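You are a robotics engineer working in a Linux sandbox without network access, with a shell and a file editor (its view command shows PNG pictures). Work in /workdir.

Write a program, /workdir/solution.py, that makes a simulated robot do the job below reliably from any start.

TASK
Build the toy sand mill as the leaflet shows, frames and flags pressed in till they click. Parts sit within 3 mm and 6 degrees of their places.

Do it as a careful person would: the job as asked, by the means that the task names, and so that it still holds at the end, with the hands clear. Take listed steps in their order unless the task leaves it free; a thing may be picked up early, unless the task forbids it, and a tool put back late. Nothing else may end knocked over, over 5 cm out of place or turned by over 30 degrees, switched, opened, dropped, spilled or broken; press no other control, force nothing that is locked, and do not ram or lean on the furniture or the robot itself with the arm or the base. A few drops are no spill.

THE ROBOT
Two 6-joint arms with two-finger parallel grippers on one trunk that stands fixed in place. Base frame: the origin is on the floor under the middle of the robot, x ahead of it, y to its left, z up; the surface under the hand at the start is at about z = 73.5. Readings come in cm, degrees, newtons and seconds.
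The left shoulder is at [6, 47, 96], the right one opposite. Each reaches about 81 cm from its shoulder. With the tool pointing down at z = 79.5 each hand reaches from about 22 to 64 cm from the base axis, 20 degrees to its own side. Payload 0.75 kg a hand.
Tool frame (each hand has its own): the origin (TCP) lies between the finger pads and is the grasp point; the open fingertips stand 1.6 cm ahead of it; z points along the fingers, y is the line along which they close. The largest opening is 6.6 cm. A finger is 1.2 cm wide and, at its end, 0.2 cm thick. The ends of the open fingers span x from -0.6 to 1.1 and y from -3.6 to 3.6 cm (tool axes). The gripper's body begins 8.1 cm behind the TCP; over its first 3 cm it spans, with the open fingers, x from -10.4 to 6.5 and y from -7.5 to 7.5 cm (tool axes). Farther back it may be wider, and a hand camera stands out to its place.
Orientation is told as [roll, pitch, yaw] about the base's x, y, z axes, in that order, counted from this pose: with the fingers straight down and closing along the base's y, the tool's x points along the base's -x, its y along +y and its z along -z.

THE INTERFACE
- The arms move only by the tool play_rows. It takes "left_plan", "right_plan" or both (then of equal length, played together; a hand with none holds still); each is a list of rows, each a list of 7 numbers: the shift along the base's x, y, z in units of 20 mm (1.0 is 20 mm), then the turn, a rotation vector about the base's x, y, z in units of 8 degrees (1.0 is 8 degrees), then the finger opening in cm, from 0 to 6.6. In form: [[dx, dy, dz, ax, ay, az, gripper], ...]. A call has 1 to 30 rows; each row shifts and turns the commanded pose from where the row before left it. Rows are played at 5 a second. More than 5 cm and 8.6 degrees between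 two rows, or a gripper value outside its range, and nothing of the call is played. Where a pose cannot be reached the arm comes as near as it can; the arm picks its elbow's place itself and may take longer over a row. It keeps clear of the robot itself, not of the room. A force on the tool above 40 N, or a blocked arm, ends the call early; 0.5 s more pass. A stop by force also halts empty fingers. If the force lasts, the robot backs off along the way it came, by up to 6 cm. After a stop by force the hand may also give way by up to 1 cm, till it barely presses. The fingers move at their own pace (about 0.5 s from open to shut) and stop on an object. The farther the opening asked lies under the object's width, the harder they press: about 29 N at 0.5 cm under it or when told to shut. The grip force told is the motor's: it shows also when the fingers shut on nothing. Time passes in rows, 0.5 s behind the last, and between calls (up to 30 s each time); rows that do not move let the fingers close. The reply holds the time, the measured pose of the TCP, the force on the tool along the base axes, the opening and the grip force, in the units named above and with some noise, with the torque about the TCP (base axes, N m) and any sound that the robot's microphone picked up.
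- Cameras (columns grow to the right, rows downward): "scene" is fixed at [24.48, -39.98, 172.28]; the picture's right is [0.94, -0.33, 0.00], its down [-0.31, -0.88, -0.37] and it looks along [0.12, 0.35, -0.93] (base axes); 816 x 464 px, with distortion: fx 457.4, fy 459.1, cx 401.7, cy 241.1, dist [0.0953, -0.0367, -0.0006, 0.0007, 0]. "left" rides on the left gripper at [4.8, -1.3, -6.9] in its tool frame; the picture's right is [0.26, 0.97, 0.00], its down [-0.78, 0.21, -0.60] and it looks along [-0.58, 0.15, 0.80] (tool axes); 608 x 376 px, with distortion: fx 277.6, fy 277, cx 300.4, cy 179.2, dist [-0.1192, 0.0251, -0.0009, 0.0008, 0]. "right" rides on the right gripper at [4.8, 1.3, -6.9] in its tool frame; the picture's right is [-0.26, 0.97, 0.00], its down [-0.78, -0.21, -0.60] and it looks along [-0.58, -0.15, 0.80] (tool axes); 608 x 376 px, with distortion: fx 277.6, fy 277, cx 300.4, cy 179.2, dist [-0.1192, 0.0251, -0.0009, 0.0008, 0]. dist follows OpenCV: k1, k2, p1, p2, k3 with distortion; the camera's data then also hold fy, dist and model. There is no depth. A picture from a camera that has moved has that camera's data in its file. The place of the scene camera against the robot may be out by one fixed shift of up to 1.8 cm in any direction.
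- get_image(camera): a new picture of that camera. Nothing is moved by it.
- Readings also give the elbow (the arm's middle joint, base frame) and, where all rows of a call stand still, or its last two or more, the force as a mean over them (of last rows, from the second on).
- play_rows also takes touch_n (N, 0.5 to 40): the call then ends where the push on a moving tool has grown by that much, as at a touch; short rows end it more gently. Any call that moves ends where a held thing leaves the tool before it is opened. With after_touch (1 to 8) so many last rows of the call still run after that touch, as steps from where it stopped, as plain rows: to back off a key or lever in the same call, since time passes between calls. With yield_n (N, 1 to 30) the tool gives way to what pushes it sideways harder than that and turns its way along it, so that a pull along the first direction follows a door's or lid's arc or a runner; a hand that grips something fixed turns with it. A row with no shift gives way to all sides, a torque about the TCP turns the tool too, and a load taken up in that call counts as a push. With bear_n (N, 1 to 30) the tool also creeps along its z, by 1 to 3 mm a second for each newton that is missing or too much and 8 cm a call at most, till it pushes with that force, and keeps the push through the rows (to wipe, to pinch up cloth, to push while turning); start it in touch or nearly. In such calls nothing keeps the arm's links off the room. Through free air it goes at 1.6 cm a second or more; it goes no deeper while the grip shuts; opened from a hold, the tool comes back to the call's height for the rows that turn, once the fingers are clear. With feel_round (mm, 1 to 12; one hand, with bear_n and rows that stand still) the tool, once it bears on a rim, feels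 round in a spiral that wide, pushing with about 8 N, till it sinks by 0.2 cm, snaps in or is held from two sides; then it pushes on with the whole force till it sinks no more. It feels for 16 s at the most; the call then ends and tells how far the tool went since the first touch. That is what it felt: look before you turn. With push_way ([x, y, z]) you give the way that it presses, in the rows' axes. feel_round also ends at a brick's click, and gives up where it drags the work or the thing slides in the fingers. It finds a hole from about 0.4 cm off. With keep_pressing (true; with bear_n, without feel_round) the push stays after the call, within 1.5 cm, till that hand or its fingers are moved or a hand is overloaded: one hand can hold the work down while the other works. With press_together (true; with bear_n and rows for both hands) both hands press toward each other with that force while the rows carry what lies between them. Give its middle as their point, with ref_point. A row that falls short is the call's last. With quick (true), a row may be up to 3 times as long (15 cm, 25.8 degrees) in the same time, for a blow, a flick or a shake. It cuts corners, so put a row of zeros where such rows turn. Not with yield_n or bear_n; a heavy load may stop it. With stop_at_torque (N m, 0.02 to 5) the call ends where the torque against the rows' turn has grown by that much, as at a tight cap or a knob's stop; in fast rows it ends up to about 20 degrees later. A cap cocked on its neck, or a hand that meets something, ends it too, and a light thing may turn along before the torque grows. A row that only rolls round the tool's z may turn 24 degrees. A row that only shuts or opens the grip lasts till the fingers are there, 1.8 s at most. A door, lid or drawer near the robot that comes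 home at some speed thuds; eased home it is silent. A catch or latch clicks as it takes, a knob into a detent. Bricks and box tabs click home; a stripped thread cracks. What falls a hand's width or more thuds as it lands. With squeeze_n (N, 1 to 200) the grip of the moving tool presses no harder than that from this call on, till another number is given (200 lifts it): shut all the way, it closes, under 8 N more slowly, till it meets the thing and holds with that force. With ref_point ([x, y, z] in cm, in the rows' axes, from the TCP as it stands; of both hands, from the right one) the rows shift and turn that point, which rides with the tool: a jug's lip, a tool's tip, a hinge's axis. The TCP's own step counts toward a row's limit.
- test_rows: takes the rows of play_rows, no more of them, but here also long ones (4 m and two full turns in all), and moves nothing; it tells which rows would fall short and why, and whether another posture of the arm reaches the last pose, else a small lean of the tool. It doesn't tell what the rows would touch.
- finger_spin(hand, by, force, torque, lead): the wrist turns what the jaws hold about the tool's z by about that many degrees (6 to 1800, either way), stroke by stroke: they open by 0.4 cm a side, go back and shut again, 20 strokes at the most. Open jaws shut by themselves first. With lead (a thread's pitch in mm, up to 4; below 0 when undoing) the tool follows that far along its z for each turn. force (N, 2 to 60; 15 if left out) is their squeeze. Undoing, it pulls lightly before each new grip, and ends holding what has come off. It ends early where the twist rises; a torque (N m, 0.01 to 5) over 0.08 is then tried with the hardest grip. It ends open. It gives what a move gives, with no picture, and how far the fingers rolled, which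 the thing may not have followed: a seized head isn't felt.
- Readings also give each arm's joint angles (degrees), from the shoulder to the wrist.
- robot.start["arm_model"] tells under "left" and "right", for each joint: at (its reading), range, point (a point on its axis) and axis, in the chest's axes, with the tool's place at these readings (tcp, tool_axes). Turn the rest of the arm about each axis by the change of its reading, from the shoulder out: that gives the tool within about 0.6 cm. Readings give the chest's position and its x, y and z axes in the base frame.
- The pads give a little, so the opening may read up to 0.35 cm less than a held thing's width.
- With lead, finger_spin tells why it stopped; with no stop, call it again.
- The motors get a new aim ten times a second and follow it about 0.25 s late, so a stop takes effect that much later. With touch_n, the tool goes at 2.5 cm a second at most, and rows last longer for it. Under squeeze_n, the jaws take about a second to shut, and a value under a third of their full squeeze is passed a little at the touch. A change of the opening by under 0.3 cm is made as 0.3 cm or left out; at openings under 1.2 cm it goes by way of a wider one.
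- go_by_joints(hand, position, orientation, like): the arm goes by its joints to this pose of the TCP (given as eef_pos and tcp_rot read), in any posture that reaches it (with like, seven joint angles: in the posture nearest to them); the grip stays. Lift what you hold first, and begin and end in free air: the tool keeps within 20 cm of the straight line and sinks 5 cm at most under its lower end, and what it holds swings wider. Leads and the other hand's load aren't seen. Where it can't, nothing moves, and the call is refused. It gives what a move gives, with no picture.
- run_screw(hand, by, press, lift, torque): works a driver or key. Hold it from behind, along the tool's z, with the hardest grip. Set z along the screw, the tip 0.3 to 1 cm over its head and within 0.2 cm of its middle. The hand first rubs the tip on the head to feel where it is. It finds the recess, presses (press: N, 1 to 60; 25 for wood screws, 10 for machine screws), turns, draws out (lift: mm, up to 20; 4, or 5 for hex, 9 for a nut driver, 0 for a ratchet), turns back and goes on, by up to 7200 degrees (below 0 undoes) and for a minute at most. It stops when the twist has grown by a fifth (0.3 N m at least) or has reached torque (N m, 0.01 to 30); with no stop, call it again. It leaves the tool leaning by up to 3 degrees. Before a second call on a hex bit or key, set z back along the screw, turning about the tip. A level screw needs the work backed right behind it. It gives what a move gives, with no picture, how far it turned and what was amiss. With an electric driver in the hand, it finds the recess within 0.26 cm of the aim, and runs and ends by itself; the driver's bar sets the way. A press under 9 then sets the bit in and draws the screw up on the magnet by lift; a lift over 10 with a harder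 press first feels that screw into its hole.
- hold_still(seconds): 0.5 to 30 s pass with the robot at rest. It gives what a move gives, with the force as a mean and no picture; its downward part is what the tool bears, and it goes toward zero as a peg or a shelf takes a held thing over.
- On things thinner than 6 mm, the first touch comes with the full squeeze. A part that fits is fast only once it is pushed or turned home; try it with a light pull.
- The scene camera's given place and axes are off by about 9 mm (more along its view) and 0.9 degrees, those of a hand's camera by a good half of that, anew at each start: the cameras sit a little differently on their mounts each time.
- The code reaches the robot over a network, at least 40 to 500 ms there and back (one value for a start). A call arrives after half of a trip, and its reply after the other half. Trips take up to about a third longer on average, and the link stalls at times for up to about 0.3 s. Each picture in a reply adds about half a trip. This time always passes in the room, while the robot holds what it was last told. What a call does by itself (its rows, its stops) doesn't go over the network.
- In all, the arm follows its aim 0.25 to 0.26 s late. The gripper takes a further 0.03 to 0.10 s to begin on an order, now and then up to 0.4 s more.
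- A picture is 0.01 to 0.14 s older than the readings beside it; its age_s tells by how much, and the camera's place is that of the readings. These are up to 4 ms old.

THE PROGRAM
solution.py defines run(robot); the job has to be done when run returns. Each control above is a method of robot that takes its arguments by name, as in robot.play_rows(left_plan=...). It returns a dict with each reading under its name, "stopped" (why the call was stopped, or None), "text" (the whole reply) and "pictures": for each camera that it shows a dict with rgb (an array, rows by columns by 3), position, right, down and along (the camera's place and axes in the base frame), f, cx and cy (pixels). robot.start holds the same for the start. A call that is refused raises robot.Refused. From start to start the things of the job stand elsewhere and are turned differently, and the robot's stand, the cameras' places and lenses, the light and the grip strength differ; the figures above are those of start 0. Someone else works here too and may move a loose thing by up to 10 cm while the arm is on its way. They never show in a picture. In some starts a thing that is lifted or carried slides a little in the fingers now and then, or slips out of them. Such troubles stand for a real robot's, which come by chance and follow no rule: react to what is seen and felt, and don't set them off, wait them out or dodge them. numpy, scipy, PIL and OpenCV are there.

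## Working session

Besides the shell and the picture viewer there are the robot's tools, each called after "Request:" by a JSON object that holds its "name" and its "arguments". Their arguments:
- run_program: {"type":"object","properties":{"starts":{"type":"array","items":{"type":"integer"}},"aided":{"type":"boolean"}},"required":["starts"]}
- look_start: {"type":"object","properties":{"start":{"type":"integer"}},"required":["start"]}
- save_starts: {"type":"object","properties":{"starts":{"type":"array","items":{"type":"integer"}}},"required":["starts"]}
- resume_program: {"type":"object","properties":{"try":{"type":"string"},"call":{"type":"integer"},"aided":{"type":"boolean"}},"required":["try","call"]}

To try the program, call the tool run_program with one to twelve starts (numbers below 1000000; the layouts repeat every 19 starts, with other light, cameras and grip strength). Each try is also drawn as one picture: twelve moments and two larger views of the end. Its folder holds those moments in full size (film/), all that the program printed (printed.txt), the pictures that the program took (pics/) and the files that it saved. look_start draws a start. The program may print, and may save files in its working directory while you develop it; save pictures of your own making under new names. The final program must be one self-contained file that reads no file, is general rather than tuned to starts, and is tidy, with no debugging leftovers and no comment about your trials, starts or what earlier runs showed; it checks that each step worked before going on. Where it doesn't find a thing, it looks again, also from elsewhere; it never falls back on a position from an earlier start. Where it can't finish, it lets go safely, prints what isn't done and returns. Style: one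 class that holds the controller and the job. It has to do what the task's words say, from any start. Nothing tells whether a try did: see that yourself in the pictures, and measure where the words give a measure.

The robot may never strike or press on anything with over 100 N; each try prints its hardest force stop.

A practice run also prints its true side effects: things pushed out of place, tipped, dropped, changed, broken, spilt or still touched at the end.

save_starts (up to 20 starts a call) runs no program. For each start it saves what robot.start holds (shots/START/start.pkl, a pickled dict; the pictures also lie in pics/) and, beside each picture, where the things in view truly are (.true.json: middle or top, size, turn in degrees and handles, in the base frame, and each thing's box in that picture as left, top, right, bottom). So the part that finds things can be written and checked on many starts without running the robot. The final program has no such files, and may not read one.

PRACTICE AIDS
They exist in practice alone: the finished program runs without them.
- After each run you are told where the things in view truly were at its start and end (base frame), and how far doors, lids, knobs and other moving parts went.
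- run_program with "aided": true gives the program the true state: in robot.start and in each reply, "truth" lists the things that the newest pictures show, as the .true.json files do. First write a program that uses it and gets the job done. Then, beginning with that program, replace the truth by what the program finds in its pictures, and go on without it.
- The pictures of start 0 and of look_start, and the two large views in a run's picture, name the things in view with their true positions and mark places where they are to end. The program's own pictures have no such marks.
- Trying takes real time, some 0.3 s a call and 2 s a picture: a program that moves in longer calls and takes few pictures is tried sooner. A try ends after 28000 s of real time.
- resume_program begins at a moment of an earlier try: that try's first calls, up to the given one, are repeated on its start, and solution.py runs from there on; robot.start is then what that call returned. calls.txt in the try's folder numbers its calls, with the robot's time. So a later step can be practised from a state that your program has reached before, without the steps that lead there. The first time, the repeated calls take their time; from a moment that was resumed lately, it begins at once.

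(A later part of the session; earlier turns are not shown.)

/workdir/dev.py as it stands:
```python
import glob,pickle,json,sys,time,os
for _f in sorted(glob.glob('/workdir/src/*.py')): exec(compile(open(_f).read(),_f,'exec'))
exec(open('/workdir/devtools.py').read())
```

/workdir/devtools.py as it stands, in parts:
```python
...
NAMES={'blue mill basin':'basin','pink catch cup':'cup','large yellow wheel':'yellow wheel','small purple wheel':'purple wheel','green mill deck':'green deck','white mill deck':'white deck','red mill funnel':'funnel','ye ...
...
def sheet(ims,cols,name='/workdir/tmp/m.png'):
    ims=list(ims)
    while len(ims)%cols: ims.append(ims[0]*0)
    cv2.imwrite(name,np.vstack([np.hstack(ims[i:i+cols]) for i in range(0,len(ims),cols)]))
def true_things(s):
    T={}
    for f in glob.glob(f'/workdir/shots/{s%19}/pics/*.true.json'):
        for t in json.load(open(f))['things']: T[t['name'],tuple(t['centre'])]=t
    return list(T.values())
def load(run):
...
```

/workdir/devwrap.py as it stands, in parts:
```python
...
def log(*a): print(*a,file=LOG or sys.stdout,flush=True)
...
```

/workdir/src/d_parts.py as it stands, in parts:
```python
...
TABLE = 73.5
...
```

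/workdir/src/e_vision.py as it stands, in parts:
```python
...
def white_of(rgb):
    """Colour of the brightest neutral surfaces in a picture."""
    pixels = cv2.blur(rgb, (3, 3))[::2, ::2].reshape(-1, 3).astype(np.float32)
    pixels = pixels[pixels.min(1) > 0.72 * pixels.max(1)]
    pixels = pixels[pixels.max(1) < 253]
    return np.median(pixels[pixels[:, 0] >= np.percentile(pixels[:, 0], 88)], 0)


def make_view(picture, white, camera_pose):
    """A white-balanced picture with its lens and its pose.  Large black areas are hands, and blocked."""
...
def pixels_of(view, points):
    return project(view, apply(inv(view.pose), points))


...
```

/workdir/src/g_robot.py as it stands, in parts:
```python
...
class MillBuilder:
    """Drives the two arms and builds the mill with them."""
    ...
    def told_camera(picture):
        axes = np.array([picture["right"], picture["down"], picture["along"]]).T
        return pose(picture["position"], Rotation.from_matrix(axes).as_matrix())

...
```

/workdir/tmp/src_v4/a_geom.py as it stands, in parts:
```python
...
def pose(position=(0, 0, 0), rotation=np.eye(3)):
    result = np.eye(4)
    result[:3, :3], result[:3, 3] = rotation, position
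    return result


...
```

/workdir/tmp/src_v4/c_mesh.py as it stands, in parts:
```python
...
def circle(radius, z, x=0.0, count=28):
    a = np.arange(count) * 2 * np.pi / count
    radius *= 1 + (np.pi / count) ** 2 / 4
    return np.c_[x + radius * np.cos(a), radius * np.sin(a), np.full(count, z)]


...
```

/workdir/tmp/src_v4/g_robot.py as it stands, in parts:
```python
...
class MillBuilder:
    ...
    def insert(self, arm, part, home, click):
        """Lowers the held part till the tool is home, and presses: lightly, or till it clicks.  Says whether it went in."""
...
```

```bash
cd /workdir && cat > tmp/fl.sh <<'EOF'
#!/bin/bash
# fl.sh RUN fromstep tostep pattern
sed -n "/^STEP $2 /,/^STEP $3 /p" /workdir/runs/$1/log.txt | grep -E "${4:-^ plan|MISHAP|placed|STEP|lower}" | sed 's/; the commanded pose.*//; s/ basin \[.*//; s/  */ /g' | cut -c1-${W:-190}
EOF
chmod +x tmp/fl.sh; for r in 22 25 12; do echo == $r; tmp/fl.sh 019_start$r 9 11; done
```

```text
== 22
STEP 9 flag [372 t505 cpu105]
 plan [372 t505 cpu134] flag [ 53.45 -29.96 74.68] right [ 52.5 -31.5 76.4] yaw17 tilt-4 roll8 w 0.6 via [ 41.5 -46.65 74.14] [92. 0. 0.]
 lower [393 t563 cpu136] True [-0.04 -0.1 0.04]
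 placed [395 t567 cpu136] flag [0.12 0.11] [ 41.46 -46.69 74.24] [92. 0. -0.1] TRUE [24.04 4.31 1.2 ] y-132 t94 [35.08 -8.44 4. ] y154 t93
 plan [395 t567 cpu151] flag [ 42.45 -50.04 74.12] right [ 41.5 -49.1 75.2] yaw90 tilt47 roll0 w 0.6 via [10. 4.2 2.1] [ 0. 0. 45.]
MISHAP [399 t591 cpu152] the right arm stopped short: stopped in row 8 (right hand): the arm was blocked
 plan [399 t591 cpu172] flag [ 42.58 -50.07 73.95] right [ 41.7 -49.5 74.8] yaw-92 tilt-48 roll-5 w 0.6 via [10. 4.2 2.1] [ 0. 0. 45.]
MISHAP [403 t620 cpu173] the right arm stopped short: stopped in row 8 (right hand): the force on the tool passed its limit at 40 N (the readings are from after the stop)
 plan [403 t620 cpu191] flag [ 42.73 -50.04 73.41] right [ 41.6 -49.4 74.8] yaw-92 tilt-47 roll10 w 0.6 via [10. 4.2 2.1] [ 0. 0. 45.]
MISHAP [407 t643 cpu192] the right arm stopped short: stopped in row 8 (right hand): the force on the tool passed its limit at 40 N (the readings are from after the stop)
MISHAP [407 t643 cpu194] the flag cannot be taken to its place from where it seems to lie
 plan [411 t652 cpu214] flag [ 42.53 -49.93 73.94] right [ 41.8 -49.4 74.7] yaw-91 tilt-48 roll-18 w 0.6 via [10. -4.2 2.1] [ 0. 0. 45.]
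MISHAP [415 t680 cpu215] the right arm stopped short: stopped in row 9 (right hand): the arm was blocked
 plan [415 t680 cpu232] flag [ 42.74 -50. 73.48] right [ 41.6 -49. 75.2] yaw88 tilt47 roll-10 w 0.6 via [10. 4.2 2.1] [ 0. 0. 45.]
MISHAP [419 t706 cpu232] the right arm stopped short: stopped in row 9 (right hand): the arm was blocked
 plan [419 t706 cpu250] flag [ 42.59 -50.04 73.85] right [ 41.5 -49.1 75.3] yaw88 tilt49 roll-9 w 0.6 via [10. 4.2 2.1] [ 0. 0. 45.]
MISHAP [423 t729 cpu251] the right arm stopped short: stopped in row 9 (right hand): the arm was blocked
 plan [423 t729 cpu265] flag [ 42.57 -50.11 73.96] right [ 42. -49.9 75. ] yaw90 tilt58 roll21 w 0.6 via [10. 4.2 2.1] [ 0. 0. 90.]
MISHAP [427 t750 cpu266] the right arm stopped short: stopped in row 9 (right hand): the arm was blocked
MISHAP [427 t750 cpu266] GIVEN UP
STEP 10 flag [427 t750 cpu266]
 plan [427 t750 cpu290] flag [ 54.77 -13.37 74.78] right [ 55.6 -13. 76. ] yaw-89 tilt-10 roll8 w 0.6 via [ 39.5 -45.65 74.14] [92. 0. 0.]
 lower [448 t806 cpu292] True [-0.24 -0.07 0.06]
 placed [450 t810 cpu292] flag [0.03 0.26] [ 39.52 -45.65 74.18] [92.2 0. -0.1] TRUE [24.18 4.59 4.1 ] y-133 t94 [ 41.61 -29.9 0.4 ] y44 t93
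 plan [450 t810 cpu307] flag [ 40.51 -49. 74.05] right [ 39.5 -48.4 74.8] yaw-90 tilt-47 roll-0 w 0.6 via [10. 4.2 2.1] [ 0. 0. 180.]
MISHAP [454 t835 cpu308] the right arm stopped short: stopped in row 8 (right hand): the force on the tool passed its limit at 40 N (the readings are from after the stop)
 plan [454 t835 cpu320] flag [ 40.46 -49.12 73.67] right [ 39.5 -48.1 75.3] yaw91 tilt45 roll2 w 0.6 via [10. -4.2 2.1] [ 0. 0. 90.]
MISHAP [458 t855 cpu321] the right arm stopped short: stopped in row 9 (right hand): the arm was blocked (forearm on something outside)
 plan [458 t855 cpu337] flag [ 40.3 -49.11 74.27] right [ 39.4 -48.2 75.2] yaw91 tilt48 roll2 w 0.6 via [10. -4.2 2.1] [ 0. 0. 90.]
MISHAP [462 t878 cpu338] the right arm stopped short: stopped in row 9 (right hand): the arm was blocked
 plan [462 t878 cpu358] flag [ 40.32 -49.13 74.26] right [ 39.4 -48.6 74.8] yaw-89 tilt-48 roll-1 w 0.6 via [10. 4.2 2.1] [ 0. 0. 180.]
 lower [497 t943 cpu361] True [-0.11 0.27 -0.18]
 placed [501 t947 cpu362] flag [0.17 4.3 ] [10.05 4.27 2.18] [ -0.6 0.2 175.7] TRUE [26.31 -0.25 5.4 ] y-137 t0 [ 41.89 -29.47 0.4 ] y50 t93
 plan [501 t947 cpu364] flag [ 53.1 -17.96 79.01] right [ 53.1 -18. 78.8] yaw177 tilt-35 roll-1 w 0.6 direct
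 placed [514 t970 cpu366] flag [ 33.28 103.24] [-1.17 -0. 3.31] [ 43.9 139.4 13.6] TRUE [26.46 -0.39 7.8 ] y-138 t1 [ 41.89 -29.47 0.4 ] y50 t93
MISHAP [514 t970 cpu366] the flag sits in the fingers so that it cannot be put in
 placed [514 t970 cpu366] flag [ 2.28 34.37] [-1.17 -0. 3.31] [ 43.9 139.4 13.6] TRUE [26.46 -0.39 7.8 ] y-138 t1 [ 41.89 -29.47 0.4 ] y50 t93
 plan [522 t986 cpu372] flag [ 53.08 -17.7 78.53] right [ 53.1 -17.7 78.3] yaw144 tilt-36 roll-0 w 0.6 direct
 lower [549 t1030 cpu376] True [-0.27 -0.04 -0.36]
 placed [557 t1039 cpu378] flag [0.09 1.02] [-4.19 0.01 17.93] [0.2 0.9 0.3] TRUE [-3.25 -0.06 21.2 ] y0 t0 [ 41.89 -29.47 0.4 ] y50 t93
STEP 11 funnel [557 t1039 cpu378]
== 25
STEP 9 flag [389 t529 cpu104]
 plan [389 t529 cpu138] flag [ 61.74 -31.11 74.04] right [ 60. -30.3 75.6] yaw2 tilt11 roll3 w 0.6 via [ 39.99 -52.65 74.14] [ -0. -129.5 125. ]
 lower [411 t588 cpu140] True [-0.2 0.19 0.03]
 placed [413 t592 cpu140] flag [0.12 0.27] [ 40.1 -52.67 74.18] [ 0.2 129.6 -124.7] TRUE [-37.69 0.35 2.8 ] y138 t94 [-25.39 14.5 1.3 ] y117 t93
 plan [413 t592 cpu163] flag [ 39.11 -56.02 74.05] right [ 40.1 -55.1 75.2] yaw90 tilt47 roll-0 w 0.6 via [10. -4.2 2.1] [ 0. 0. 180.]
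MISHAP [417 t624 cpu164] the right arm stopped short: stopped in row 8 (right hand): the arm was blocked (forearm on something outside)
 plan [417 t624 cpu186] flag [ 38.87 -55.94 73.91] right [ 39.9 -55.4 74.8] yaw-91 tilt-48 roll-2 w 0.6 via [10. -4.2 2.1] [ -0. -0. -135.]
MISHAP [421 t655 cpu187] the right arm stopped short: stopped in row 8 (right hand): the force on the tool passed its limit at 40 N (the readings are from after the stop)
 plan [421 t655 cpu208] flag [ 39.1 -56. 73.57] right [ 40. -55. 75.2] yaw89 tilt47 roll-4 w 0.6 via [10. -4.2 2.1] [ 0. 0. 180.]
MISHAP [425 t685 cpu209] the right arm stopped short: stopped in row 8 (right hand): the arm was blocked
 plan [425 t685 cpu228] flag [ 38.89 -55.89 73.83] right [ 39.7 -55.4 74.8] yaw-91 tilt-48 roll14 w 0.6 via [10. -4.2 2.1] [ 0. 0. 180.]
MISHAP [429 t712 cpu228] the right arm stopped short: stopped in row 8 (right hand): the force on the tool passed its limit at 40 N (the readings are from after the stop)
 plan [429 t712 cpu247] flag [ 39.06 -56.03 73.51] right [ 40.2 -55.9 75.1] yaw89 tilt57 roll11 w 0.6 via [10. -4.2 2.1] [ -0. -0. -135.]
MISHAP [433 t738 cpu248] the right arm stopped short: stopped in row 7 (right hand): the arm was blocked
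 plan [433 t738 cpu270] flag [ 38.9 -55.89 73.75] right [ 40.2 -55.7 75. ] yaw90 tilt58 roll15 w 0.6 via [10. -4.2 2.1] [ -0. -0. -135.]
MISHAP [437 t766 cpu271] the right arm stopped short: stopped in row 7 (right hand): the arm was blocked (forearm on something outside)
 plan [437 t766 cpu298] flag [ 38.88 -55.96 73.86] right [ 40.2 -55.8 75. ] yaw90 tilt58 roll16 w 0.6 via [10. -4.2 2.1] [ -0. -0. -135.]
MISHAP [441 t798 cpu298] the right arm stopped short: stopped in row 7 (right hand): the arm was blocked
 plan [441 t798 cpu332] flag [ 38.87 -55.91 73.81] right [ 40.1 -55.8 75. ] yaw90 tilt59 roll16 w 0.6 via [10. -4.2 2.1] [ -0. -0. -135.]
MISHAP [445 t834 cpu333] the right arm stopped short: stopped in row 8 (right hand): the arm was blocked (forearm on something outside)
MISHAP [445 t834 cpu333] GIVEN UP
STEP 10 flag [445 t834 cpu333]
 plan [445 t834 cpu349] flag [ 42.99 -32.61 74.95] right [ 44.4 -32.2 76.4] yaw-18 tilt35 roll4 w 0.6 direct
 placed [461 t870 cpu350] flag [ 31.77 133.36] [-1.23 0. 1.92] [-93.4 86.6 -56.3] TRUE [-39.1 33.87 0.4 ] y44 t93 [-25.46 14.57 3.7 ] y116 t94
MISHAP [461 t870 cpu350] the flag sits in the fingers so that it cannot be put in
 lower [469 t878 cpu350] True [-0.07 -0.08 -0.08]
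 placed [471 t882 cpu351] flag [0.27 0.13] [ 46.91 -32.22 75.34] [ 62.8 -86.8 -79.8] TRUE [-39.1 33.87 0.4 ] y44 t93 [-25.46 14.57 3.7 ] y116 t94
 plan [471 t882 cpu379] flag [ 43.43 -32.11 75.05] right [ 44.9 -31.6 76.5] yaw-18 tilt35 roll0 w 0.6 direct
 placed [487 t929 cpu380] flag [ 31.68 132.35] [-1.18 -0. 2.04] [-97.5 85. -57.4] TRUE [-39.1 33.87 0.4 ] y44 t93 [-25.53 14.35 3.7 ] y116 t93
MISHAP [487 t929 cpu380] the flag sits in the fingers so that it cannot be put in
 lower [493 t936 cpu380] True [-0.22 -0.75 0.06]
 placed [495 t940 cpu381] flag [0.21 0.79] [ 47.01 -32.32 75.27] [ 61.3 -86.2 -82.3] TRUE [-39.1 33.87 0.4 ] y44 t93 [-25.53 14.35 3.7 ] y116 t93
 plan [495 t940 cpu396] flag [ 43.53 -32.11 75.07] right [ 44.8 -31. 75.9] yaw158 tilt-34 roll29 w 0.6 direct
 lower [526 t1003 cpu402] True [ 0.4 -0.4 0.11]
 placed [534 t1013 cpu403] flag [0.07 0.23] [-4.22 -0.05 17.76] [-0. 0.2 -0. ] TRUE [-39.1 33.87 0.4 ] y44 t93 [-3.32 -0.21 21.2 ] y-4 t0
STEP 11 funnel [534 t1013 cpu403]
== 12
STEP 9 flag [397 t590 cpu111]
 plan [397 t590 cpu131] flag [ 55.41 -38.88 73.89] right [ 56.2 -38.4 75.4] yaw85 tilt37 roll-12 w 0.6 via [10. -4.2 2.1] [ 0. 0. 180.]
MISHAP [408 t627 cpu132] the flag is in the way of the fingers
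 plan [412 t634 cpu160] flag [ 55.34 -38.96 73.93] right [ 56.6 -38.1 75.2] yaw86 tilt48 roll9 w 0.6 via [10. -4.2 2.1] [ 0. 0. 180.]
MISHAP [423 t677 cpu161] the flag is in the way of the fingers
 plan [427 t684 cpu187] flag [ 55.4 -38.9 73.92] right [ 56.3 -38.4 74.8] yaw-95 tilt-47 roll9 w 0.6 via [10. -4.2 2.1] [ -0. -0. -135.]
MISHAP [438 t727 cpu188] the flag is in the way of the fingers
 plan [442 t734 cpu222] flag [ 55.35 -38.87 74.03] right [ 56.3 -36.6 75.3] yaw85 tilt-13 roll-8 w 0.6 via [ 45.01 -59.35 74.14] [-92. -0. -0.]
 placed [457 t786 cpu223] flag [12.3 43.41] [-1.38 -0.03 1.1 ] [53.3 59.1 70.5] TRUE [-39. 10. 2.9] y41 t93 [-30.58 17.57 1.1 ] y-145 t90
MISHAP [457 t786 cpu223] the right arm stopped short: stopped in row 23 (right hand): the arm was blocked
 lower [464 t797 cpu224] True [-0.13 0.37 -0.19]
 placed [466 t803 cpu224] flag [0.4 0.44] [ 56.85 -35.55 74.45] [ -5.1 -128.5 123.1] TRUE [-39. 10. 2.9] y41 t93 [-30.58 17.57 1.1 ] y-145 t90
 plan [466 t803 cpu274] flag [ 55.65 -38.83 74.29] right [ 56.8 -36.6 75.3] yaw86 tilt-13 roll-1 w 0.6 via [ 45.01 -59.35 74.14] [-92. -0. -0.]
 placed [481 t855 cpu275] flag [13.16 50.6 ] [-1.22 -0.04 1.05] [57.3 57.4 75.6] TRUE [-39.21 9.92 3.1 ] y40 t93 [-30.58 17.57 1.1 ] y-145 t90
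MISHAP [481 t855 cpu275] the right arm stopped short: stopped in row 23 (right hand): the arm was blocked
 lower [488 t866 cpu275] True [-0.06 0.08 0.03]
 placed [490 t872 cpu275] flag [0.08 0.1 ] [ 56.84 -35.56 74.22] [ -1.5 -125.9 119.8] TRUE [-39.21 9.92 3.1 ] y40 t93 [-30.58 17.57 1.1 ] y-145 t90
 plan [490 t872 cpu332] flag [ 55.55 -38.8 74.13] right [ 56.8 -36.6 75.3] yaw85 tilt-12 roll4 w 0.6 via [ 45.01 -59.35 74.14] [-92. -0. -0.]
 placed [505 t923 cpu333] flag [13.32 49.28] [-1.31 -0.04 0.8 ] [54.4 60.4 70.7] TRUE [-39. 10.14 3. ] y42 t93 [-30.58 17.57 1.1 ] y-145 t90
MISHAP [505 t923 cpu333] the right arm stopped short: stopped in row 23 (right hand): the arm was blocked
 lower [513 t936 cpu333] True [-0.01 0.25 0.06]
 placed [515 t941 cpu333] flag [0.09 0.25] [ 56.57 -35.58 74.31] [ 8.1 -125.5 114.3] TRUE [-39. 10.14 3. ] y42 t93 [-30.58 17.57 1.1 ] y-145 t90
 plan [515 t941 cpu386] flag [ 55.38 -38.86 74.22] right [ 56.4 -36.6 75.6] yaw86 tilt-10 roll-4 w 0.6 via [ 49.07 -54.33 74.14] [ -42.6 -102.8 99.3]
 lower [539 t1002 cpu387] False [0.06 0.22 0.11]
 placed [541 t1008 cpu387] flag [0.61 0.26] [ 49.23 -54.38 74.73] [ -42.9 -102.9 99.3] TRUE [-38.72 10.14 3.1 ] y43 t91 [-30.58 17.57 1.1 ] y-145 t90
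 plan [541 t1008 cpu413] flag [ 46.16 -56.04 74.61] right [ 47.5 -56.1 75.2] yaw45 tilt47 roll-0 w 0.6 via [10. -4.2 2.1] [ 0. 0. 180.]
 plan [543 t1035 cpu440] flag [ 46.89 -54.99 74.83] right [ 47.8 -55.3 75.5] yaw32 tilt40 roll7 w 0.6 via [10. -4.2 2.1] [ 0. 0. 135.]
MISHAP [548 t1067 cpu441] the flag is no longer where it was
 plan [552 t1074 cpu446] flag [ 46.64 -55.08 73.66] right [ 47. -55.8 75.2] yaw-148 tilt-48 roll-18 w 0.6 direct
 plan [554 t1084 cpu474] flag [ 46.44 -54.87 74.14] right [ 47.4 -55.4 74.8] yaw-149 tilt-47 roll4 w 0.6 via [10. -4.2 2.1] [ -0. -0. -135.]
MISHAP [565 t1127 cpu476] the flag is in the way of the fingers
MISHAP [565 t1127 cpu476] GIVEN UP
STEP 10 flag [565 t1127 cpu476]
 plan [565 t1127 cpu496] flag [ 44.19 -38.17 74.68] right [ 43.5 -38.6 76.2] yaw-102 tilt38 roll-17 w 0.6 via [10. -4.2 2.1] [ 0. 0. 180.]
 lower [589 t1183 cpu499] False [-0.3 0.57 -0.59]
 lower [601 t1195 cpu499] True [-0.15 0.05 0.13]
 placed [604 t1200 cpu499] flag [0.18 3.66] [ 9.98 -4.3 1.94] [ -0.1 -1.1 176.4] TRUE [-33.15 27.57 0.8 ] y-43 t93 [-28.18 9.83 5.4 ] y44 t0
 plan [604 t1200 cpu501] flag [ 47.91 -30.97 78.84] right [ 49.9 -31.3 78.6] yaw-18 tilt-35 roll0 w 0.6 direct
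 lower [631 t1246 cpu506] True [-0.07 0.06 0.02]
 placed [639 t1256 cpu507] flag [0.08 1.16] [-4.2 0.02 17.77] [ 0.5 0.2 -1. ] TRUE [-33.15 27.57 0.8 ] y-43 t93 [-3.25 0.08 21.2 ] y0 t0
STEP 11 funnel [639 t1256 cpu507]
```

View /workdir/runs/019_start22/film.png

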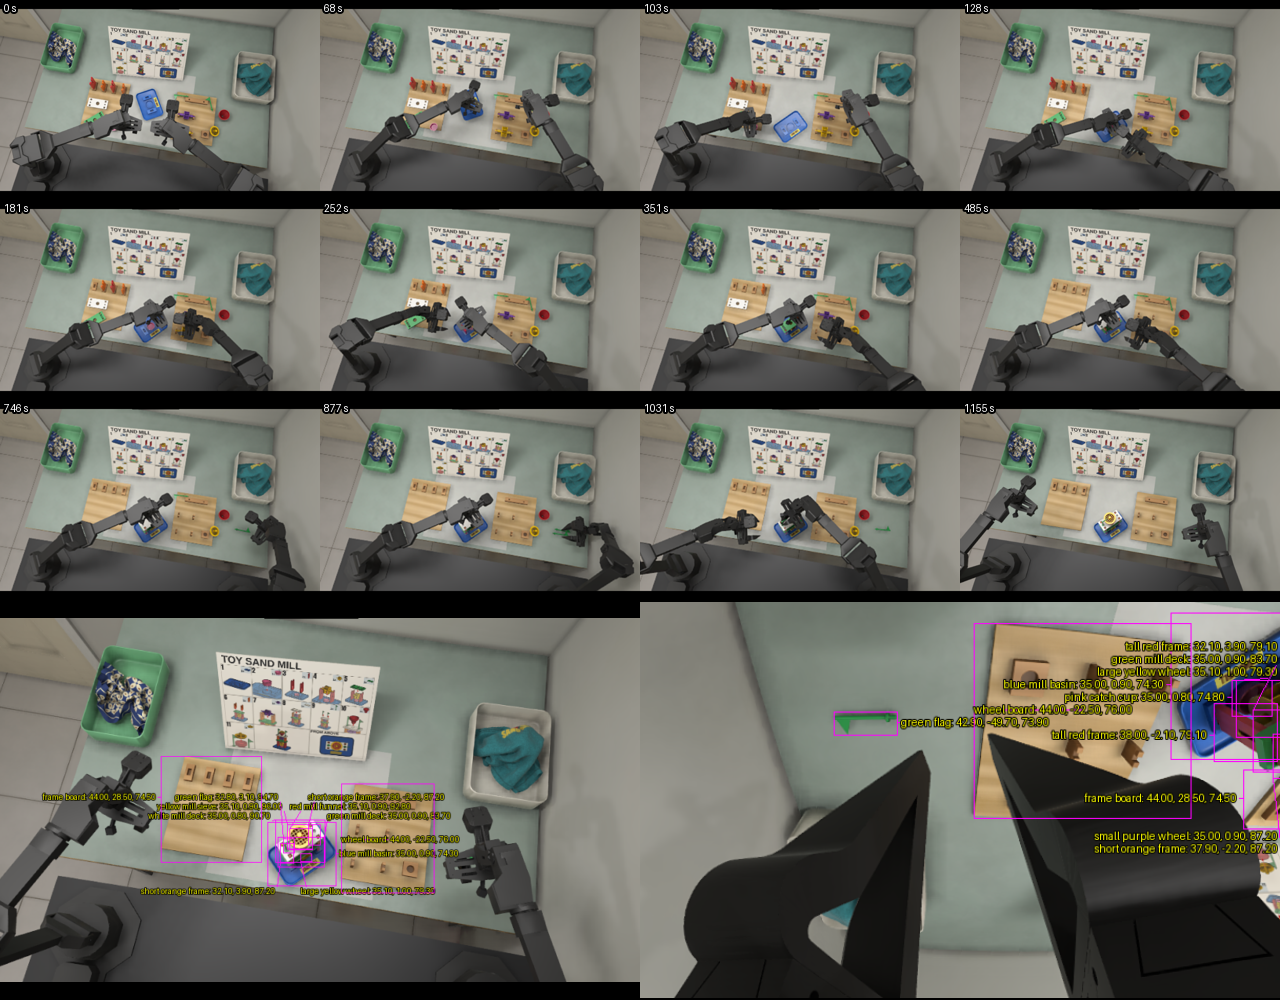

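```bash
cd /workdir && cat tmp/edge.py | head -30; cat devtools.py | head -70; ls shots/0 shots/0/pics
```

```text
import sys; sys.path.insert(0,'/workdir')
from dev import *
ims=[]
for s in range(19):
    st=pickle.load(open(f'shots/{s}/start.pkl','rb')); p=st['pictures']['scene']
    v=make_view(p,white_of(p['rgb']),MillBuilder.told_camera(p))
    xs=np.arange(10,80,.25); ys=np.arange(-70,65,.4)
    g=np.dstack([*np.meshgrid(xs,ys),np.full((len(ys),len(xs)),TABLE)])
    px=pixels_of(v,g).astype(np.float32)
    im=cv2.remap(p['rgb'][...,::-1].copy(),px,None,cv2.INTER_LINEAR)
    for x in range(20,80,10): cv2.line(im,(4*(x-10),0),(4*(x-10),400),(0,255,255),1)
    B=[t['centre'][0] for t in true_things(s) if 'board' in t['name']]
    cv2.putText(im,f'{s} {B}',(4,14),0,.5,(0,0,255),2); ims.append(im)
sheet(ims,7)
import glob,pickle,json,sys,time,os
np.set_printoptions(suppress=True,precision=2,linewidth=200)
NS=SimpleNamespace
NAMES={'blue mill basin':'basin','pink catch cup':'cup','large yellow wheel':'yellow wheel','small purple wheel':'purple wheel','green mill deck':'green deck','white mill deck':'white deck','red mill funnel':'funnel','yellow mill sieve':'sieve','tall red frame':'red frame','short orange frame':'orange frame','green flag':'flag','frame board':'frame board','wheel board':'wheel board'}
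def draw(view,parts,size=380,focus=None,label='',pad=12,block=False,raw=False):
    E=visible_edges(view,parts,2.0)
    P=[pixels_of(view,apply(place_of(e.part,view),e.points)) for e in E]
    F=np.vstack([p for p,e in zip(P,E) if focus is None or any(e.part is f for f in focus)]+[np.zeros((0,2))])
    if not len(F): F=np.array([[0,0],view.size])
    c=(F.min(0)+F.max(0))/2; h=(F.max(0)-F.min(0)).max()/2+pad; s=-size/2/h
    im=(np.clip(view.image[...,::-1]*.85,0,1)**.8*255).astype(np.uint8)
    if block: im[...,0]=np.minimum(im[...,0]+90*view.blocked,255)
    im=cv2.warpAffine(im,np.array([[s,0,size/2-c[0]*s],[0,s,size/2-c[1]*s]]),(size,size),flags=cv2.INTER_CUBIC)
    for p,e in zip(P,[] if raw else E):
        for q,o in zip((p-c)*s+size/2,e.outline):
            cv2.circle(im,(int(q[0]*8),int(q[1]*8)),4,(255,255,0) if o else ((255,255,255) if e.part.kind.colour!='white' else (0,0,255)),-1,cv2.LINE_AA,3)
    cv2.putText(im,label,(4,14),0,0.45,(0,0,0),3); cv2.putText(im,label,(4,14),0,0.45,(0,255,255),1)
    return im
def sheet(ims,cols,name='/workdir/tmp/m.png'):
    ims=list(ims)
    while len(ims)%cols: ims.append(ims[0]*0)
    cv2.imwrite(name,np.vstack([np.hstack(ims[i:i+cols]) for i in range(0,len(ims),cols)]))
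def true_things(s):
    T={}
    for f in glob.glob(f'/workdir/shots/{s%19}/pics/*.true.json'):
        for t in json.load(open(f))['things']: T[t['name'],tuple(t['centre'])]=t
    return list(T.values())
def load(run):
    "recorded calls of a run, with the pictures' file names put in"
    d=run if '/' in run else glob.glob(f'/workdir/runs/{run}')[0]; R=[]; f=open(d+'/rec.pkl','rb')
    try:
        while True: R.append(pickle.load(f))
    except Exception: pass
    F=sorted(glob.glob(d+'/pics/*.png'),key=lambda n:int(os.path.basename(n).split('_')[0])); G=[r for r in R if r[0]=='get_image']
    for r,n in zip(G,F[len(F)-len(G):]):
        assert r[1]['camera'] in n; r[2]['pictures'][r[1]['camera']]['file']=n
    return R
def pic(r):
    p=r[2]['pictures'][r[1]['camera']]; return dict(p,rgb=cv2.imread(p['file'])[...,::-1].copy())
shots/0:
pics
start.pkl

shots/0/pics:
000_left.json
000_left.png
000_left.true.json
000_right.json
000_right.png
000_right.true.json
000_scene.json
000_scene.png
000_scene.true.json
```

```bash
cd /workdir && cat > tmp/room.py <<'EOF'
import sys; sys.path.insert(0,'/workdir')
from dev import *
ims=[]
for s in range(19):
    T=true_things(s); B={t['name']:np.array(t['centre']) for t in T if 'board' in t['name']}
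    c=np.mean([B.get('wheel board'),B.get('frame board',B['wheel board']+(0,51,0))],0)
    print(s,c[:2],{k[0]:v[:2] for k,v in B.items()},[(t['name'],(np.array(t['centre'])-c*(1,1,0)).round(1).tolist(),t.get('size')) for t in T if t['name'] not in NAMES],'flags',[((np.array(t['centre'])-c)[:2].round().tolist()) for t in T if 'flag' in t['name']])
    if s not in (0,1,2,3,6,7,11,12): continue
    st=pickle.load(open(f'shots/{s}/start.pkl','rb')); p=st['pictures']['scene']
    v=make_view(p,white_of(p['rgb']),MillBuilder.told_camera(p))
    xs=c[0]+np.arange(55,-30,-.25); ys=c[1]+np.arange(85,-90,-.25)
    Yg,Xg=np.meshgrid(ys,xs); g=np.dstack([Xg,Yg,np.full(Xg.shape,TABLE)])
    px=pixels_of(v,g).astype(np.float32)
    im=cv2.remap(p['rgb'][...,::-1].copy(),px,None,cv2.INTER_LINEAR)
    for x in range(-20,55,10):
        for y in range(-80,81,10): cv2.circle(im,(4*(85-y),4*(55-x)),3 if x==0 or y==0 else 1,(0,0,255),-1)
    cv2.putText(im,f'{s} {c[:2]}',(4,14),0,.5,(0,0,255),2); ims.append(im)
sheet(ims,2)
EOF
python tmp/room.py
```

```text
0 [44. -7.] {'f': array([44. , 18.5]), 'w': array([ 44. , -32.5])} [] flags [[14.0, -29.0], [-1.0, -37.0]]
1 [49.25 -6.75] {'w': array([ 49.5, -32. ]), 'f': array([49. , 18.5])} [] flags [[15.0, -25.0], [-1.0, -43.0]]
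2 [42.15 -7.75] {'f': array([41.4, 18.7]), 'w': array([ 42.9, -34.2])} [] flags [[14.0, -15.0], [8.0, -28.0]]
3 [44.  3.] {'f': array([44. , 28.5]), 'w': array([ 44. , -22.5])} [] flags [[11.0, -16.0], [9.0, -33.0]]
4 [44.6  -7.65] {'f': array([44. , 18.5]), 'w': array([ 45.2, -33.8])} [] flags [[18.0, -28.0], [10.0, -31.0]]
5 [ 37.3  -13.25] {'w': array([ 38.7, -40.4]), 'f': array([35.9, 13.9])} [] flags [[15.0, -33.0], [13.0, -38.0]]
6 [39. -2.] {'w': array([ 39. , -27.5]), 'f': array([39. , 23.5])} [] flags [[23.0, -29.0], [4.0, -30.0]]
7 [ 39. -12.] {'w': array([ 39. , -37.5]), 'f': array([39. , 13.5])} [] flags [[17.0, -27.0], [4.0, -31.0]]
8 [48.8 -1.4] {'f': array([48.6, 24.7]), 'w': array([ 49. , -27.5])} [] flags [[13.0, -17.0], [-8.0, -40.0]]
9 [44. -7.] {'f': array([44. , 18.5]), 'w': array([ 44. , -32.5])} [] flags [[14.0, -25.0], [-6.0, -41.0]]
10 [38.75  3.  ] {'w': array([ 39.5, -22.5]), 'f': array([38. , 28.5])} [] flags [[16.0, -32.0], [-4.0, -30.0]]
11 [43.7   3.15] {'f': array([43.4, 28.8]), 'w': array([ 44. , -22.5])} [] flags [[14.0, -29.0], [3.0, -34.0]]
12 [38.65 -1.85] {'w': array([ 39. , -27.5]), 'f': array([38.3, 23.8])} [] flags [[17.0, -37.0], [5.0, -36.0]]
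13 [44.  3.] {'w': array([ 44. , -22.5]), 'f': array([44. , 28.5])} [] flags [[15.0, -17.0], [-1.0, -31.0]]
14 [43.05 -2.85] {'f': array([44. , 23.5]), 'w': array([ 42.1, -29.2])} [] flags [[22.0, -19.0], [-2.0, -30.0]]
15 [44. -2.] {'f': array([44. , 23.5]), 'w': array([ 44. , -27.5])} [] flags [[19.0, -23.0], [1.0, -33.0]]
16 [44.3  -1.25] {'f': array([43.5, 24.7]), 'w': array([ 45.1, -27.2])} [] flags [[18.0, -38.0], [2.0, -30.0]]
17 [44.  3.] {'f': array([44. , 28.5]), 'w': array([ 44. , -22.5])} [] flags [[18.0, -25.0], [11.0, -38.0]]
18 [38.55 -1.1 ] {'w': array([ 39.6, -27.3]), 'f': array([37.5, 25.1])} [] flags [[18.0, -36.0], [7.0, -31.0]]
```

View /workdir/tmp/m.png

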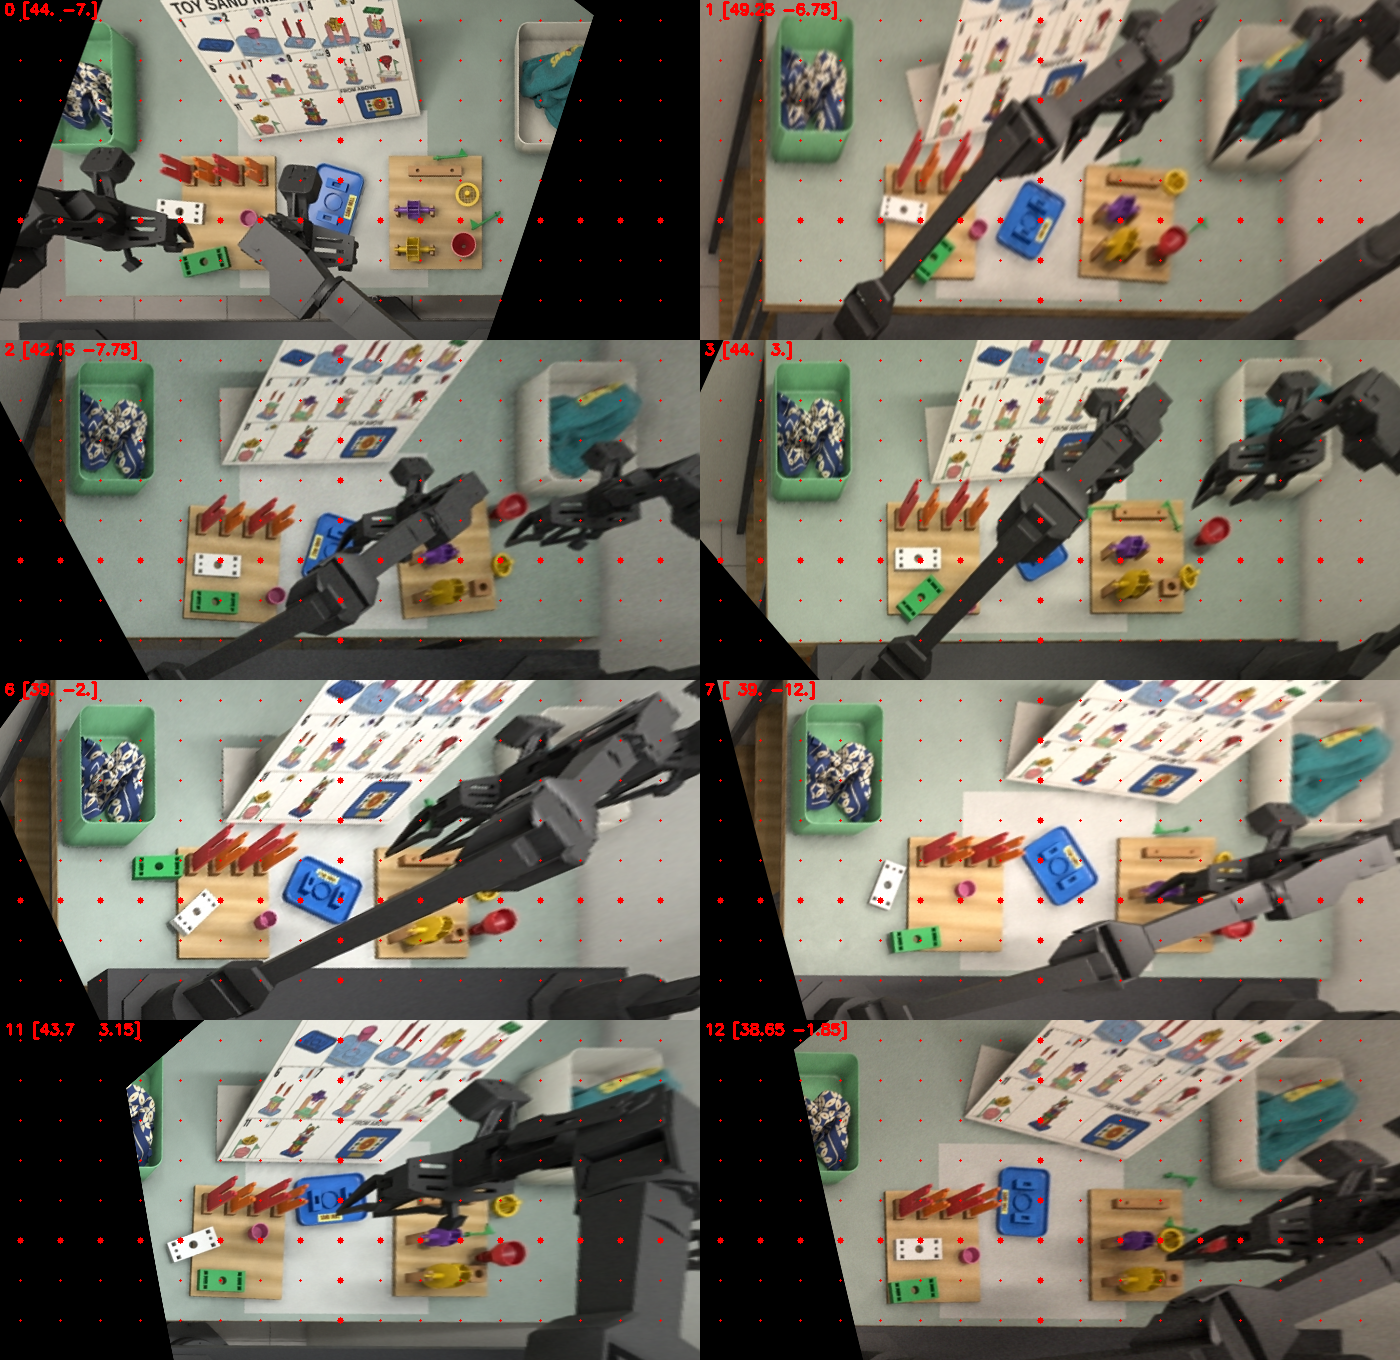

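```bash
cd /workdir && for r in 20 11 7; do echo == $r; W=175 tmp/fl.sh 019_start$r 9 11 "^ plan|MISHAP|placed|STEP|lower|fit#.*base" | uniq -f4 | head -40; done
```

```text
== 20
STEP 9 flag [384 t593 cpu109]
 plan [384 t593 cpu125] flag [ 48.48 -50.32 74.03] right [ 48.6 -48.5 75.4] yaw132 tilt33 roll13 w 0.6 direct
 fit#79 flag held s0.65 n98 [ 0.08 -0.02 0.02 0.32 1.1 0.19] | base s0.95 [ 0.08 0.08 -0.16 -0.11 -0.28 -0.13] | views [0.84 0.67]
 fit#80 flag held s0.66 n101 [ 0. -0. -0.01 2.02 0.1 -1.05] | base s0.95 [-0.05 0.07 -0.06 0.02 -0. 0.11] | views [0.77 0.67]
 lower [415 t660 cpu129] False [-0.19 0.22 -0.08]
 fit#81 flag held s0.64 n96 [-0. -0.01 0.02 -1.35 -0.05 0.88] | base s0.95 [ 0.1 -0.06 -0.04 0.08 -0.1 -0.4 ] | views [0.75 0.64]
 fit#82 flag held s0.69 n107 [ 0.01 0.01 -0.04 -0. 0.08 -0.01] | base s0.95 [-0.14 -0.03 0.11 -0.06 0.18 0.46] | views [0.74 0.72]
 lower [430 t676 cpu131] True [-0.56 0.07 -0.02]
 fit#83 flag s0.79 n116 [-0.02 0.01 -0.07 0.4 0.21 -4.37] | base s0.98 [ 0.1 -0.13 0.06 -0.19 -0.34 0.31] | views [0.79 0.79]
 placed [439 t687 cpu132] flag [0.13 4.58] [ 4.18 0.01 17.73] [ 0.4 0.2 -4.4] TRUE [37.83 0.64 1.3 ] y-131 t93 [ 3.82 -0.85 21.2 ] y-108 t0
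STEP 10 flag [439 t687 cpu132]
MISHAP [439 t687 cpu133] the flag cannot be taken to its place from where it seems to lie
MISHAP [471 t760 cpu161] GIVEN UP
STEP 11 funnel [471 t760 cpu161]
== 11
STEP 9 flag [368 t508 cpu104]
 plan [368 t508 cpu120] flag [ 46.85 -30.48 74.84] right [ 46. -31.4 76. ] yaw95 tilt48 roll4 w 0.6 via [10. 4.2 2.1] [ 0. 0. 45.]
 placed [382 t543 cpu121] flag [15.57 91.99] [-1.34 0.34 4.29] [-84.4 117.7 -29.3] TRUE [34.29 -3.04 1.3 ] y39 t93 [ 30.33 -13.93 4. ] y38 t93
MISHAP [382 t543 cpu121] the flag sits in the fingers so that it cannot be put in
 lower [388 t550 cpu121] True [0.18 0.02 0.04]
 placed [390 t554 cpu122] flag [0.3 0.19] [ 45.81 -26.91 75.4 ] [94.5 8.5 2.6] TRUE [34.29 -3.04 1.3 ] y39 t93 [ 30.33 -13.93 4. ] y38 t93
 plan [390 t554 cpu140] flag [ 47.19 -30.1 75.06] right [ 46.3 -30.3 75.7] yaw-83 tilt-50 roll-3 w 0.6 via [10. 4.2 2.1] [ 0. 0. 45.]
 fit#91 flag held s0.90 n122 [-0.02 -0. 0.06 -0.29 -0.94 -0.41] | base s0.80 [ 0.03 0.23 0.14 0.02 0.07 -0.5 ] | views [0.89 0.78]
 fit#92 flag held s0.88 n122 [-0.02 -0. 0.05 0.21 -0.65 0.13] | base s0.80 [ 0.65 0.07 0.07 0.35 -0.04 -0.14] | views [0.89 0.77]
 fit#93 flag held s0.93 n134 [-0.01 -0. 0.01 -0.87 -0.26 -0.91] | base s0.79 [-0.03 -0.06 -0.04 0.09 -0.06 0.09] | views [0.91 0.77]
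 lower [421 t618 cpu142] True [-0.36 0.1 -0. ]
 fit#94 flag s0.96 n159 [ 0.07 0.01 -0.11 0.09 0.58 -0.7 ] | base s0.77 [-0.06 -0.07 -0.03 0.03 -0.06 0.06] | views [0.9 0.75]
 placed [425 t622 cpu143] flag [0.09 0.96] [10.06 4.23 2.1 ] [ 0.6 0.3 44.3] TRUE [34.29 -3.04 1.3 ] y39 t93 [26.59 0.71 5.4 ] y83 t0
 plan [425 t622 cpu145] flag [ 54.97 -17.41 79.05] right [ 54. -19.1 78.8] yaw-106 tilt-35 roll-1 w 0.6 direct
 fit#114 flag held s0.52 n73 [ 0.08 -0.03 -0.1 -0.21 0.33 1.26] | base s0.93 [ 0.19 0.21 -0.24 0.2 -0.01 -1.05] | views [0.84 0.54]
 fit#115 flag held s0.54 n73 [ 0.03 0.01 -0.04 -0.11 0.09 0.25] | base s0.86 [-0.06 -0.03 0.03 -0.02 0.14 0.01] | views [0.83 0.54]
 lower [449 t663 cpu149] False [-0.37 0.2 -0.17]
 fit#116 flag held s0.53 n72 [-0.05 0.03 0.04 -0.21 -0.21 -0.34] | base s0.91 [-0.04 -0.01 -0.07 0.02 0.11 -0.19] | views [0.82 0.57]
 fit#117 flag held s0.55 n73 [ 0.06 -0.01 -0.06 -0.07 0.22 0.48] | base s0.86 [ 0.04 -0.03 0.08 -0.16 -0.17 0.3 ] | views [0.87 0.56]
 lower [460 t672 cpu151] False [-0.05 0.22 -0.13]
 fit#118 flag held s0.51 n69 [-0.07 0.07 0.05 -0.45 -0.32 -0.69] | base s0.88 [-0.02 0.03 -0.01 0.04 -0.03 -0.09] | views [0.85 0.58]
 fit#119 flag held s0.60 n80 [ 0.01 -0.17 0.03 2.2 -0.61 -0.38] | base s0.89 [-0.01 0.02 -0.04 0.18 0.31 0.2 ] | views [0.85 0.6 ]
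 lower [474 t685 cpu153] False [-0.1 0.12 -0.04]
 fit#120 flag held s0.59 n81 [-0.08 -0.02 0.09 0.02 -0.33 -0.54] | base s0.90 [-0.04 0.02 -0.17 0.1 0.09 -0.37] | views [0.84 0.66]
 fit#121 flag held s0.62 n83 [-0.01 -0.02 0.03 0.14 -0.01 0.01] | base s0.89 [ 0.04 -0.14 -0.05 -0.26 -0.06 0.38] | views [0.85 0.67]
 lower [488 t697 cpu154] True [-0.09 -0.21 0. ]
 fit#122 flag s0.72 n107 [-0.05 -0.06 0.04 -0.06 -0.3 -1.56] | base s0.98 [ 0.1 -0.01 0.66 0.11 -0.65 -0.19] | views [0.88 0.73]
 placed [496 t706 cpu155] flag [0.05 1.5 ] [ 4.15 -0.06 17.84] [-0.1 -0.3 -1.6] TRUE [34.29 -3.04 1.3 ] y39 t93 [ 5.23 -0.14 21.2 ] y-1 t0
STEP 10 flag [496 t706 cpu155]
 plan [496 t706 cpu164] flag [ 58.05 -25.64 74.57] right [ 57.3 -25. 76.3] yaw84 tilt39 roll7 w 0.6 via [10. 4.2 2.1] [ 0. 0. 180.]
 fit#127 flag held s0.92 n168 [ 0. 0.01 0.02 0.11 -0.01 -0.47] | base s0.95 [ 0.3 0.05 -0.03 0.11 -0.38 0.9 ] | views [0.92 0.96]
 fit#128 flag held s0.92 n168 [ 0.01 0.01 -0.01 -0.16 0.11 0.06] | base s0.96 [ 0. -0.05 0.06 -0.23 0.17 0.07] | views [0.94 0.95]
 lower [525 t755 cpu166] True [ 0.31 0.07 -0.33]
 fit#129 flag s0.98 n170 [ 0.07 0.03 -0.06 0.82 -0.05 -0.66] | base s0.96 [-0.01 0. -0.07 0.23 -0.13 -0. ] | views [0.94 0.98]
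 placed [529 t759 cpu167] flag [0.09 0.62] [10.08 4.27 2.11] [ -0.2 -0.8 179.7] TRUE [25.88 -0.85 5.4 ] y-135 t0 [ 5.23 -0.14 21.2 ] y-1 t0
 plan [529 t759 cpu169] flag [ 53.44 -17.89 79.08] right [ 53.4 -17.9 80.1] yaw-180 tilt-35 roll-1 w 0.6 direct
 fit#149 flag held s0.94 n76 [-0.06 0. 0. -1.4 -0.43 1.81] | base s0.64 [-0.08 0.23 -0.12 -0.03 0.09 0.83] | views [0.91 0.68]
 fit#150 flag held s0.79 n84 [ 0.1 -0.04 0.06 -1.93 0.9 3.28] | base s0.63 [ 0.03 -0. 0. -0.04 -0.24 -0.16] | views [0.93 0.63]
 lower [556 t810 cpu174] True [ 0.1 0.07 -0.22]
 fit#151 flag s0.79 n81 [ 0. -0.03 0.07 0.2 0.34 0.57] | base s0.48 [-0.06 -0.23 0.07 -0.44 0.31 0.2 ] | views [0.9 0.64]
== 7
STEP 9 flag [378 t534 cpu106]
 plan [378 t534 cpu107] flag [ 42.21 -43.44 74.86] right [ 41.2 -42.9 75.7] yaw-87 tilt-48 roll-3 w 0.6 direct
 fit#80 flag held s0.86 n126 [ 0.01 0.02 -0.12 0.99 1.62 1.59] | base s0.94 [ 0.02 0.32 0.2 0.32 -0.1 -0.35] | views [0.79 0.88]
 fit#81 flag held s0.81 n120 [ 0.02 0.01 -0.11 1.7 0.1 1.58] | base s0.94 [-0.05 0.01 0.01 0.15 0.05 0.22] | views [0.76 0.84]
 lower [411 t588 cpu110] True [ 0.27 -0.12 0.07]
 fit#82 flag s0.94 n189 [ 0.01 -0.04 0.02 -0.07 0.07 1.49] | base s0.91 [ 0.02 -0.02 0. -0.09 0.1 -0.1 ] | views [0.78 0.91]
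 placed [418 t596 cpu111] flag [0.01 1.54] [ 4.21 -0.04 17.82] [-0.1 0.1 1.5] TRUE [-35.33 3.01 0.4 ] y-125 t93 [ 5.26 -0.11 21.2 ] y4 t0
STEP 10 flag [418 t596 cpu111]
 plan [418 t596 cpu137] flag [ 55.04 -39. 73.94] right [ 54.2 -40. 75.3] yaw-85 tilt49 roll-2 w 0.6 via [10. 4.2 2.1] [ 0. 0. 180.]
 fit#87 flag held s0.96 n108 [-0.02 0.01 0. -0.18 -0.21 -0.08] | base s0.96 [-0.08 0.11 0.1 -0.32 0.37 -0.03] | views [0.96]
 fit#88 flag held s0.97 n110 [ 0.01 -0.01 0. 0.14 0.11 -0. ] | base s0.96 [-0.05 0.03 -0.09 -0.02 -0.23 -0. ] | views [0.97]
 lower [443 t658 cpu139] True [-0.17 0.27 0.04]
 fit#89 flag s1.00 n84 [-0.14 -0.1 -0.42 0.75 -0.18 -0.38] | base s1.00 [-0.02 -0. 0.09 -0.01 0.13 -0.19] | views [1.]
 placed [446 t662 cpu139] flag [0.3 1.11] [9.98 4.09 1.85] [ -0.7 -1.4 179.6] TRUE [-26.17 5.38 5.4 ] y50 t0 [ 5.26 -0.11 21.2 ] y4 t0
 plan [446 t662 cpu142] flag [ 47.41 -33.53 78.73] right [ 49.3 -33.1 78.5] yaw29 tilt-35 roll0 w 0.6 direct
 fit#109 flag held s0.59 n98 [ 0.01 -0.03 -0.01 3.63 0.09 -4.67] | base s0.88 [ 0.08 -0.33 -0.13 -0.62 -0.12 -0.13] | views [0.87 0.72]
 fit#110 flag held s0.48 n74 [-0.02 0.03 0.03 -0.11 -0.12 -0.37] | base s0.94 [ 0.11 0.03 -0.23 -0.12 -0.23 0.52] | views [0.83 0.64]
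 lower [476 t703 cpu145] True [ 0.11 -0.08 0.02]
 fit#111 flag s0.72 n57 [ 0.01 0.03 -0.05 0.03 -0.29 -1.14] | base s0.93 [-0.13 -0.05 0.23 0.12 0.23 -0.35] | views [0.88 0.71]
 placed [484 t712 cpu146] flag [0.07 1.05] [-4.19 0.03 17.75] [ 0. -0.3 -1.1] TRUE [-3.11 -0.13 21.2 ] y-6 t0 [ 5.19 -0.04 21.2 ] y4 t0
STEP 11 funnel [484 t712 cpu146]
```

```bash
cd /workdir && S=330 C=6 PAD=25 python tmp/vf.py 019_start20 77 80 83 019_start11 115 150 151 019_start7 109 110 111
```

```text
77 flag 0.69 [ 47.29 -46.98  76.63] [ -5.3 106.2 -75.7]
80 flag 0.66 [40.58 -9.24 92.8 ] [  0.4   0.1 -43.3]
83 flag 0.79 [40.52 -8.13 91.2 ] [  0.1  -0.4 -49.7]
115 flag 0.54 [38.72 -3.54 92.71] [  0.1   0.  -45.8]
150 flag 0.79 [32.74  2.61 93.27] [  0.2   0.9 -48.3]
151 flag 0.79 [32.58  3.69 91.52] [  0.2   0.2 -43.7]
109 flag 0.59 [ 36.17 -13.2   94.49] [ -0.3  -0.3 134.9]
110 flag 0.48 [ 36.71 -13.23  93.07] [ -0.    0.9 129.8]
111 flag 0.72 [ 37.59 -13.06  91.3 ] [  0.1   0.5 128. ]
```

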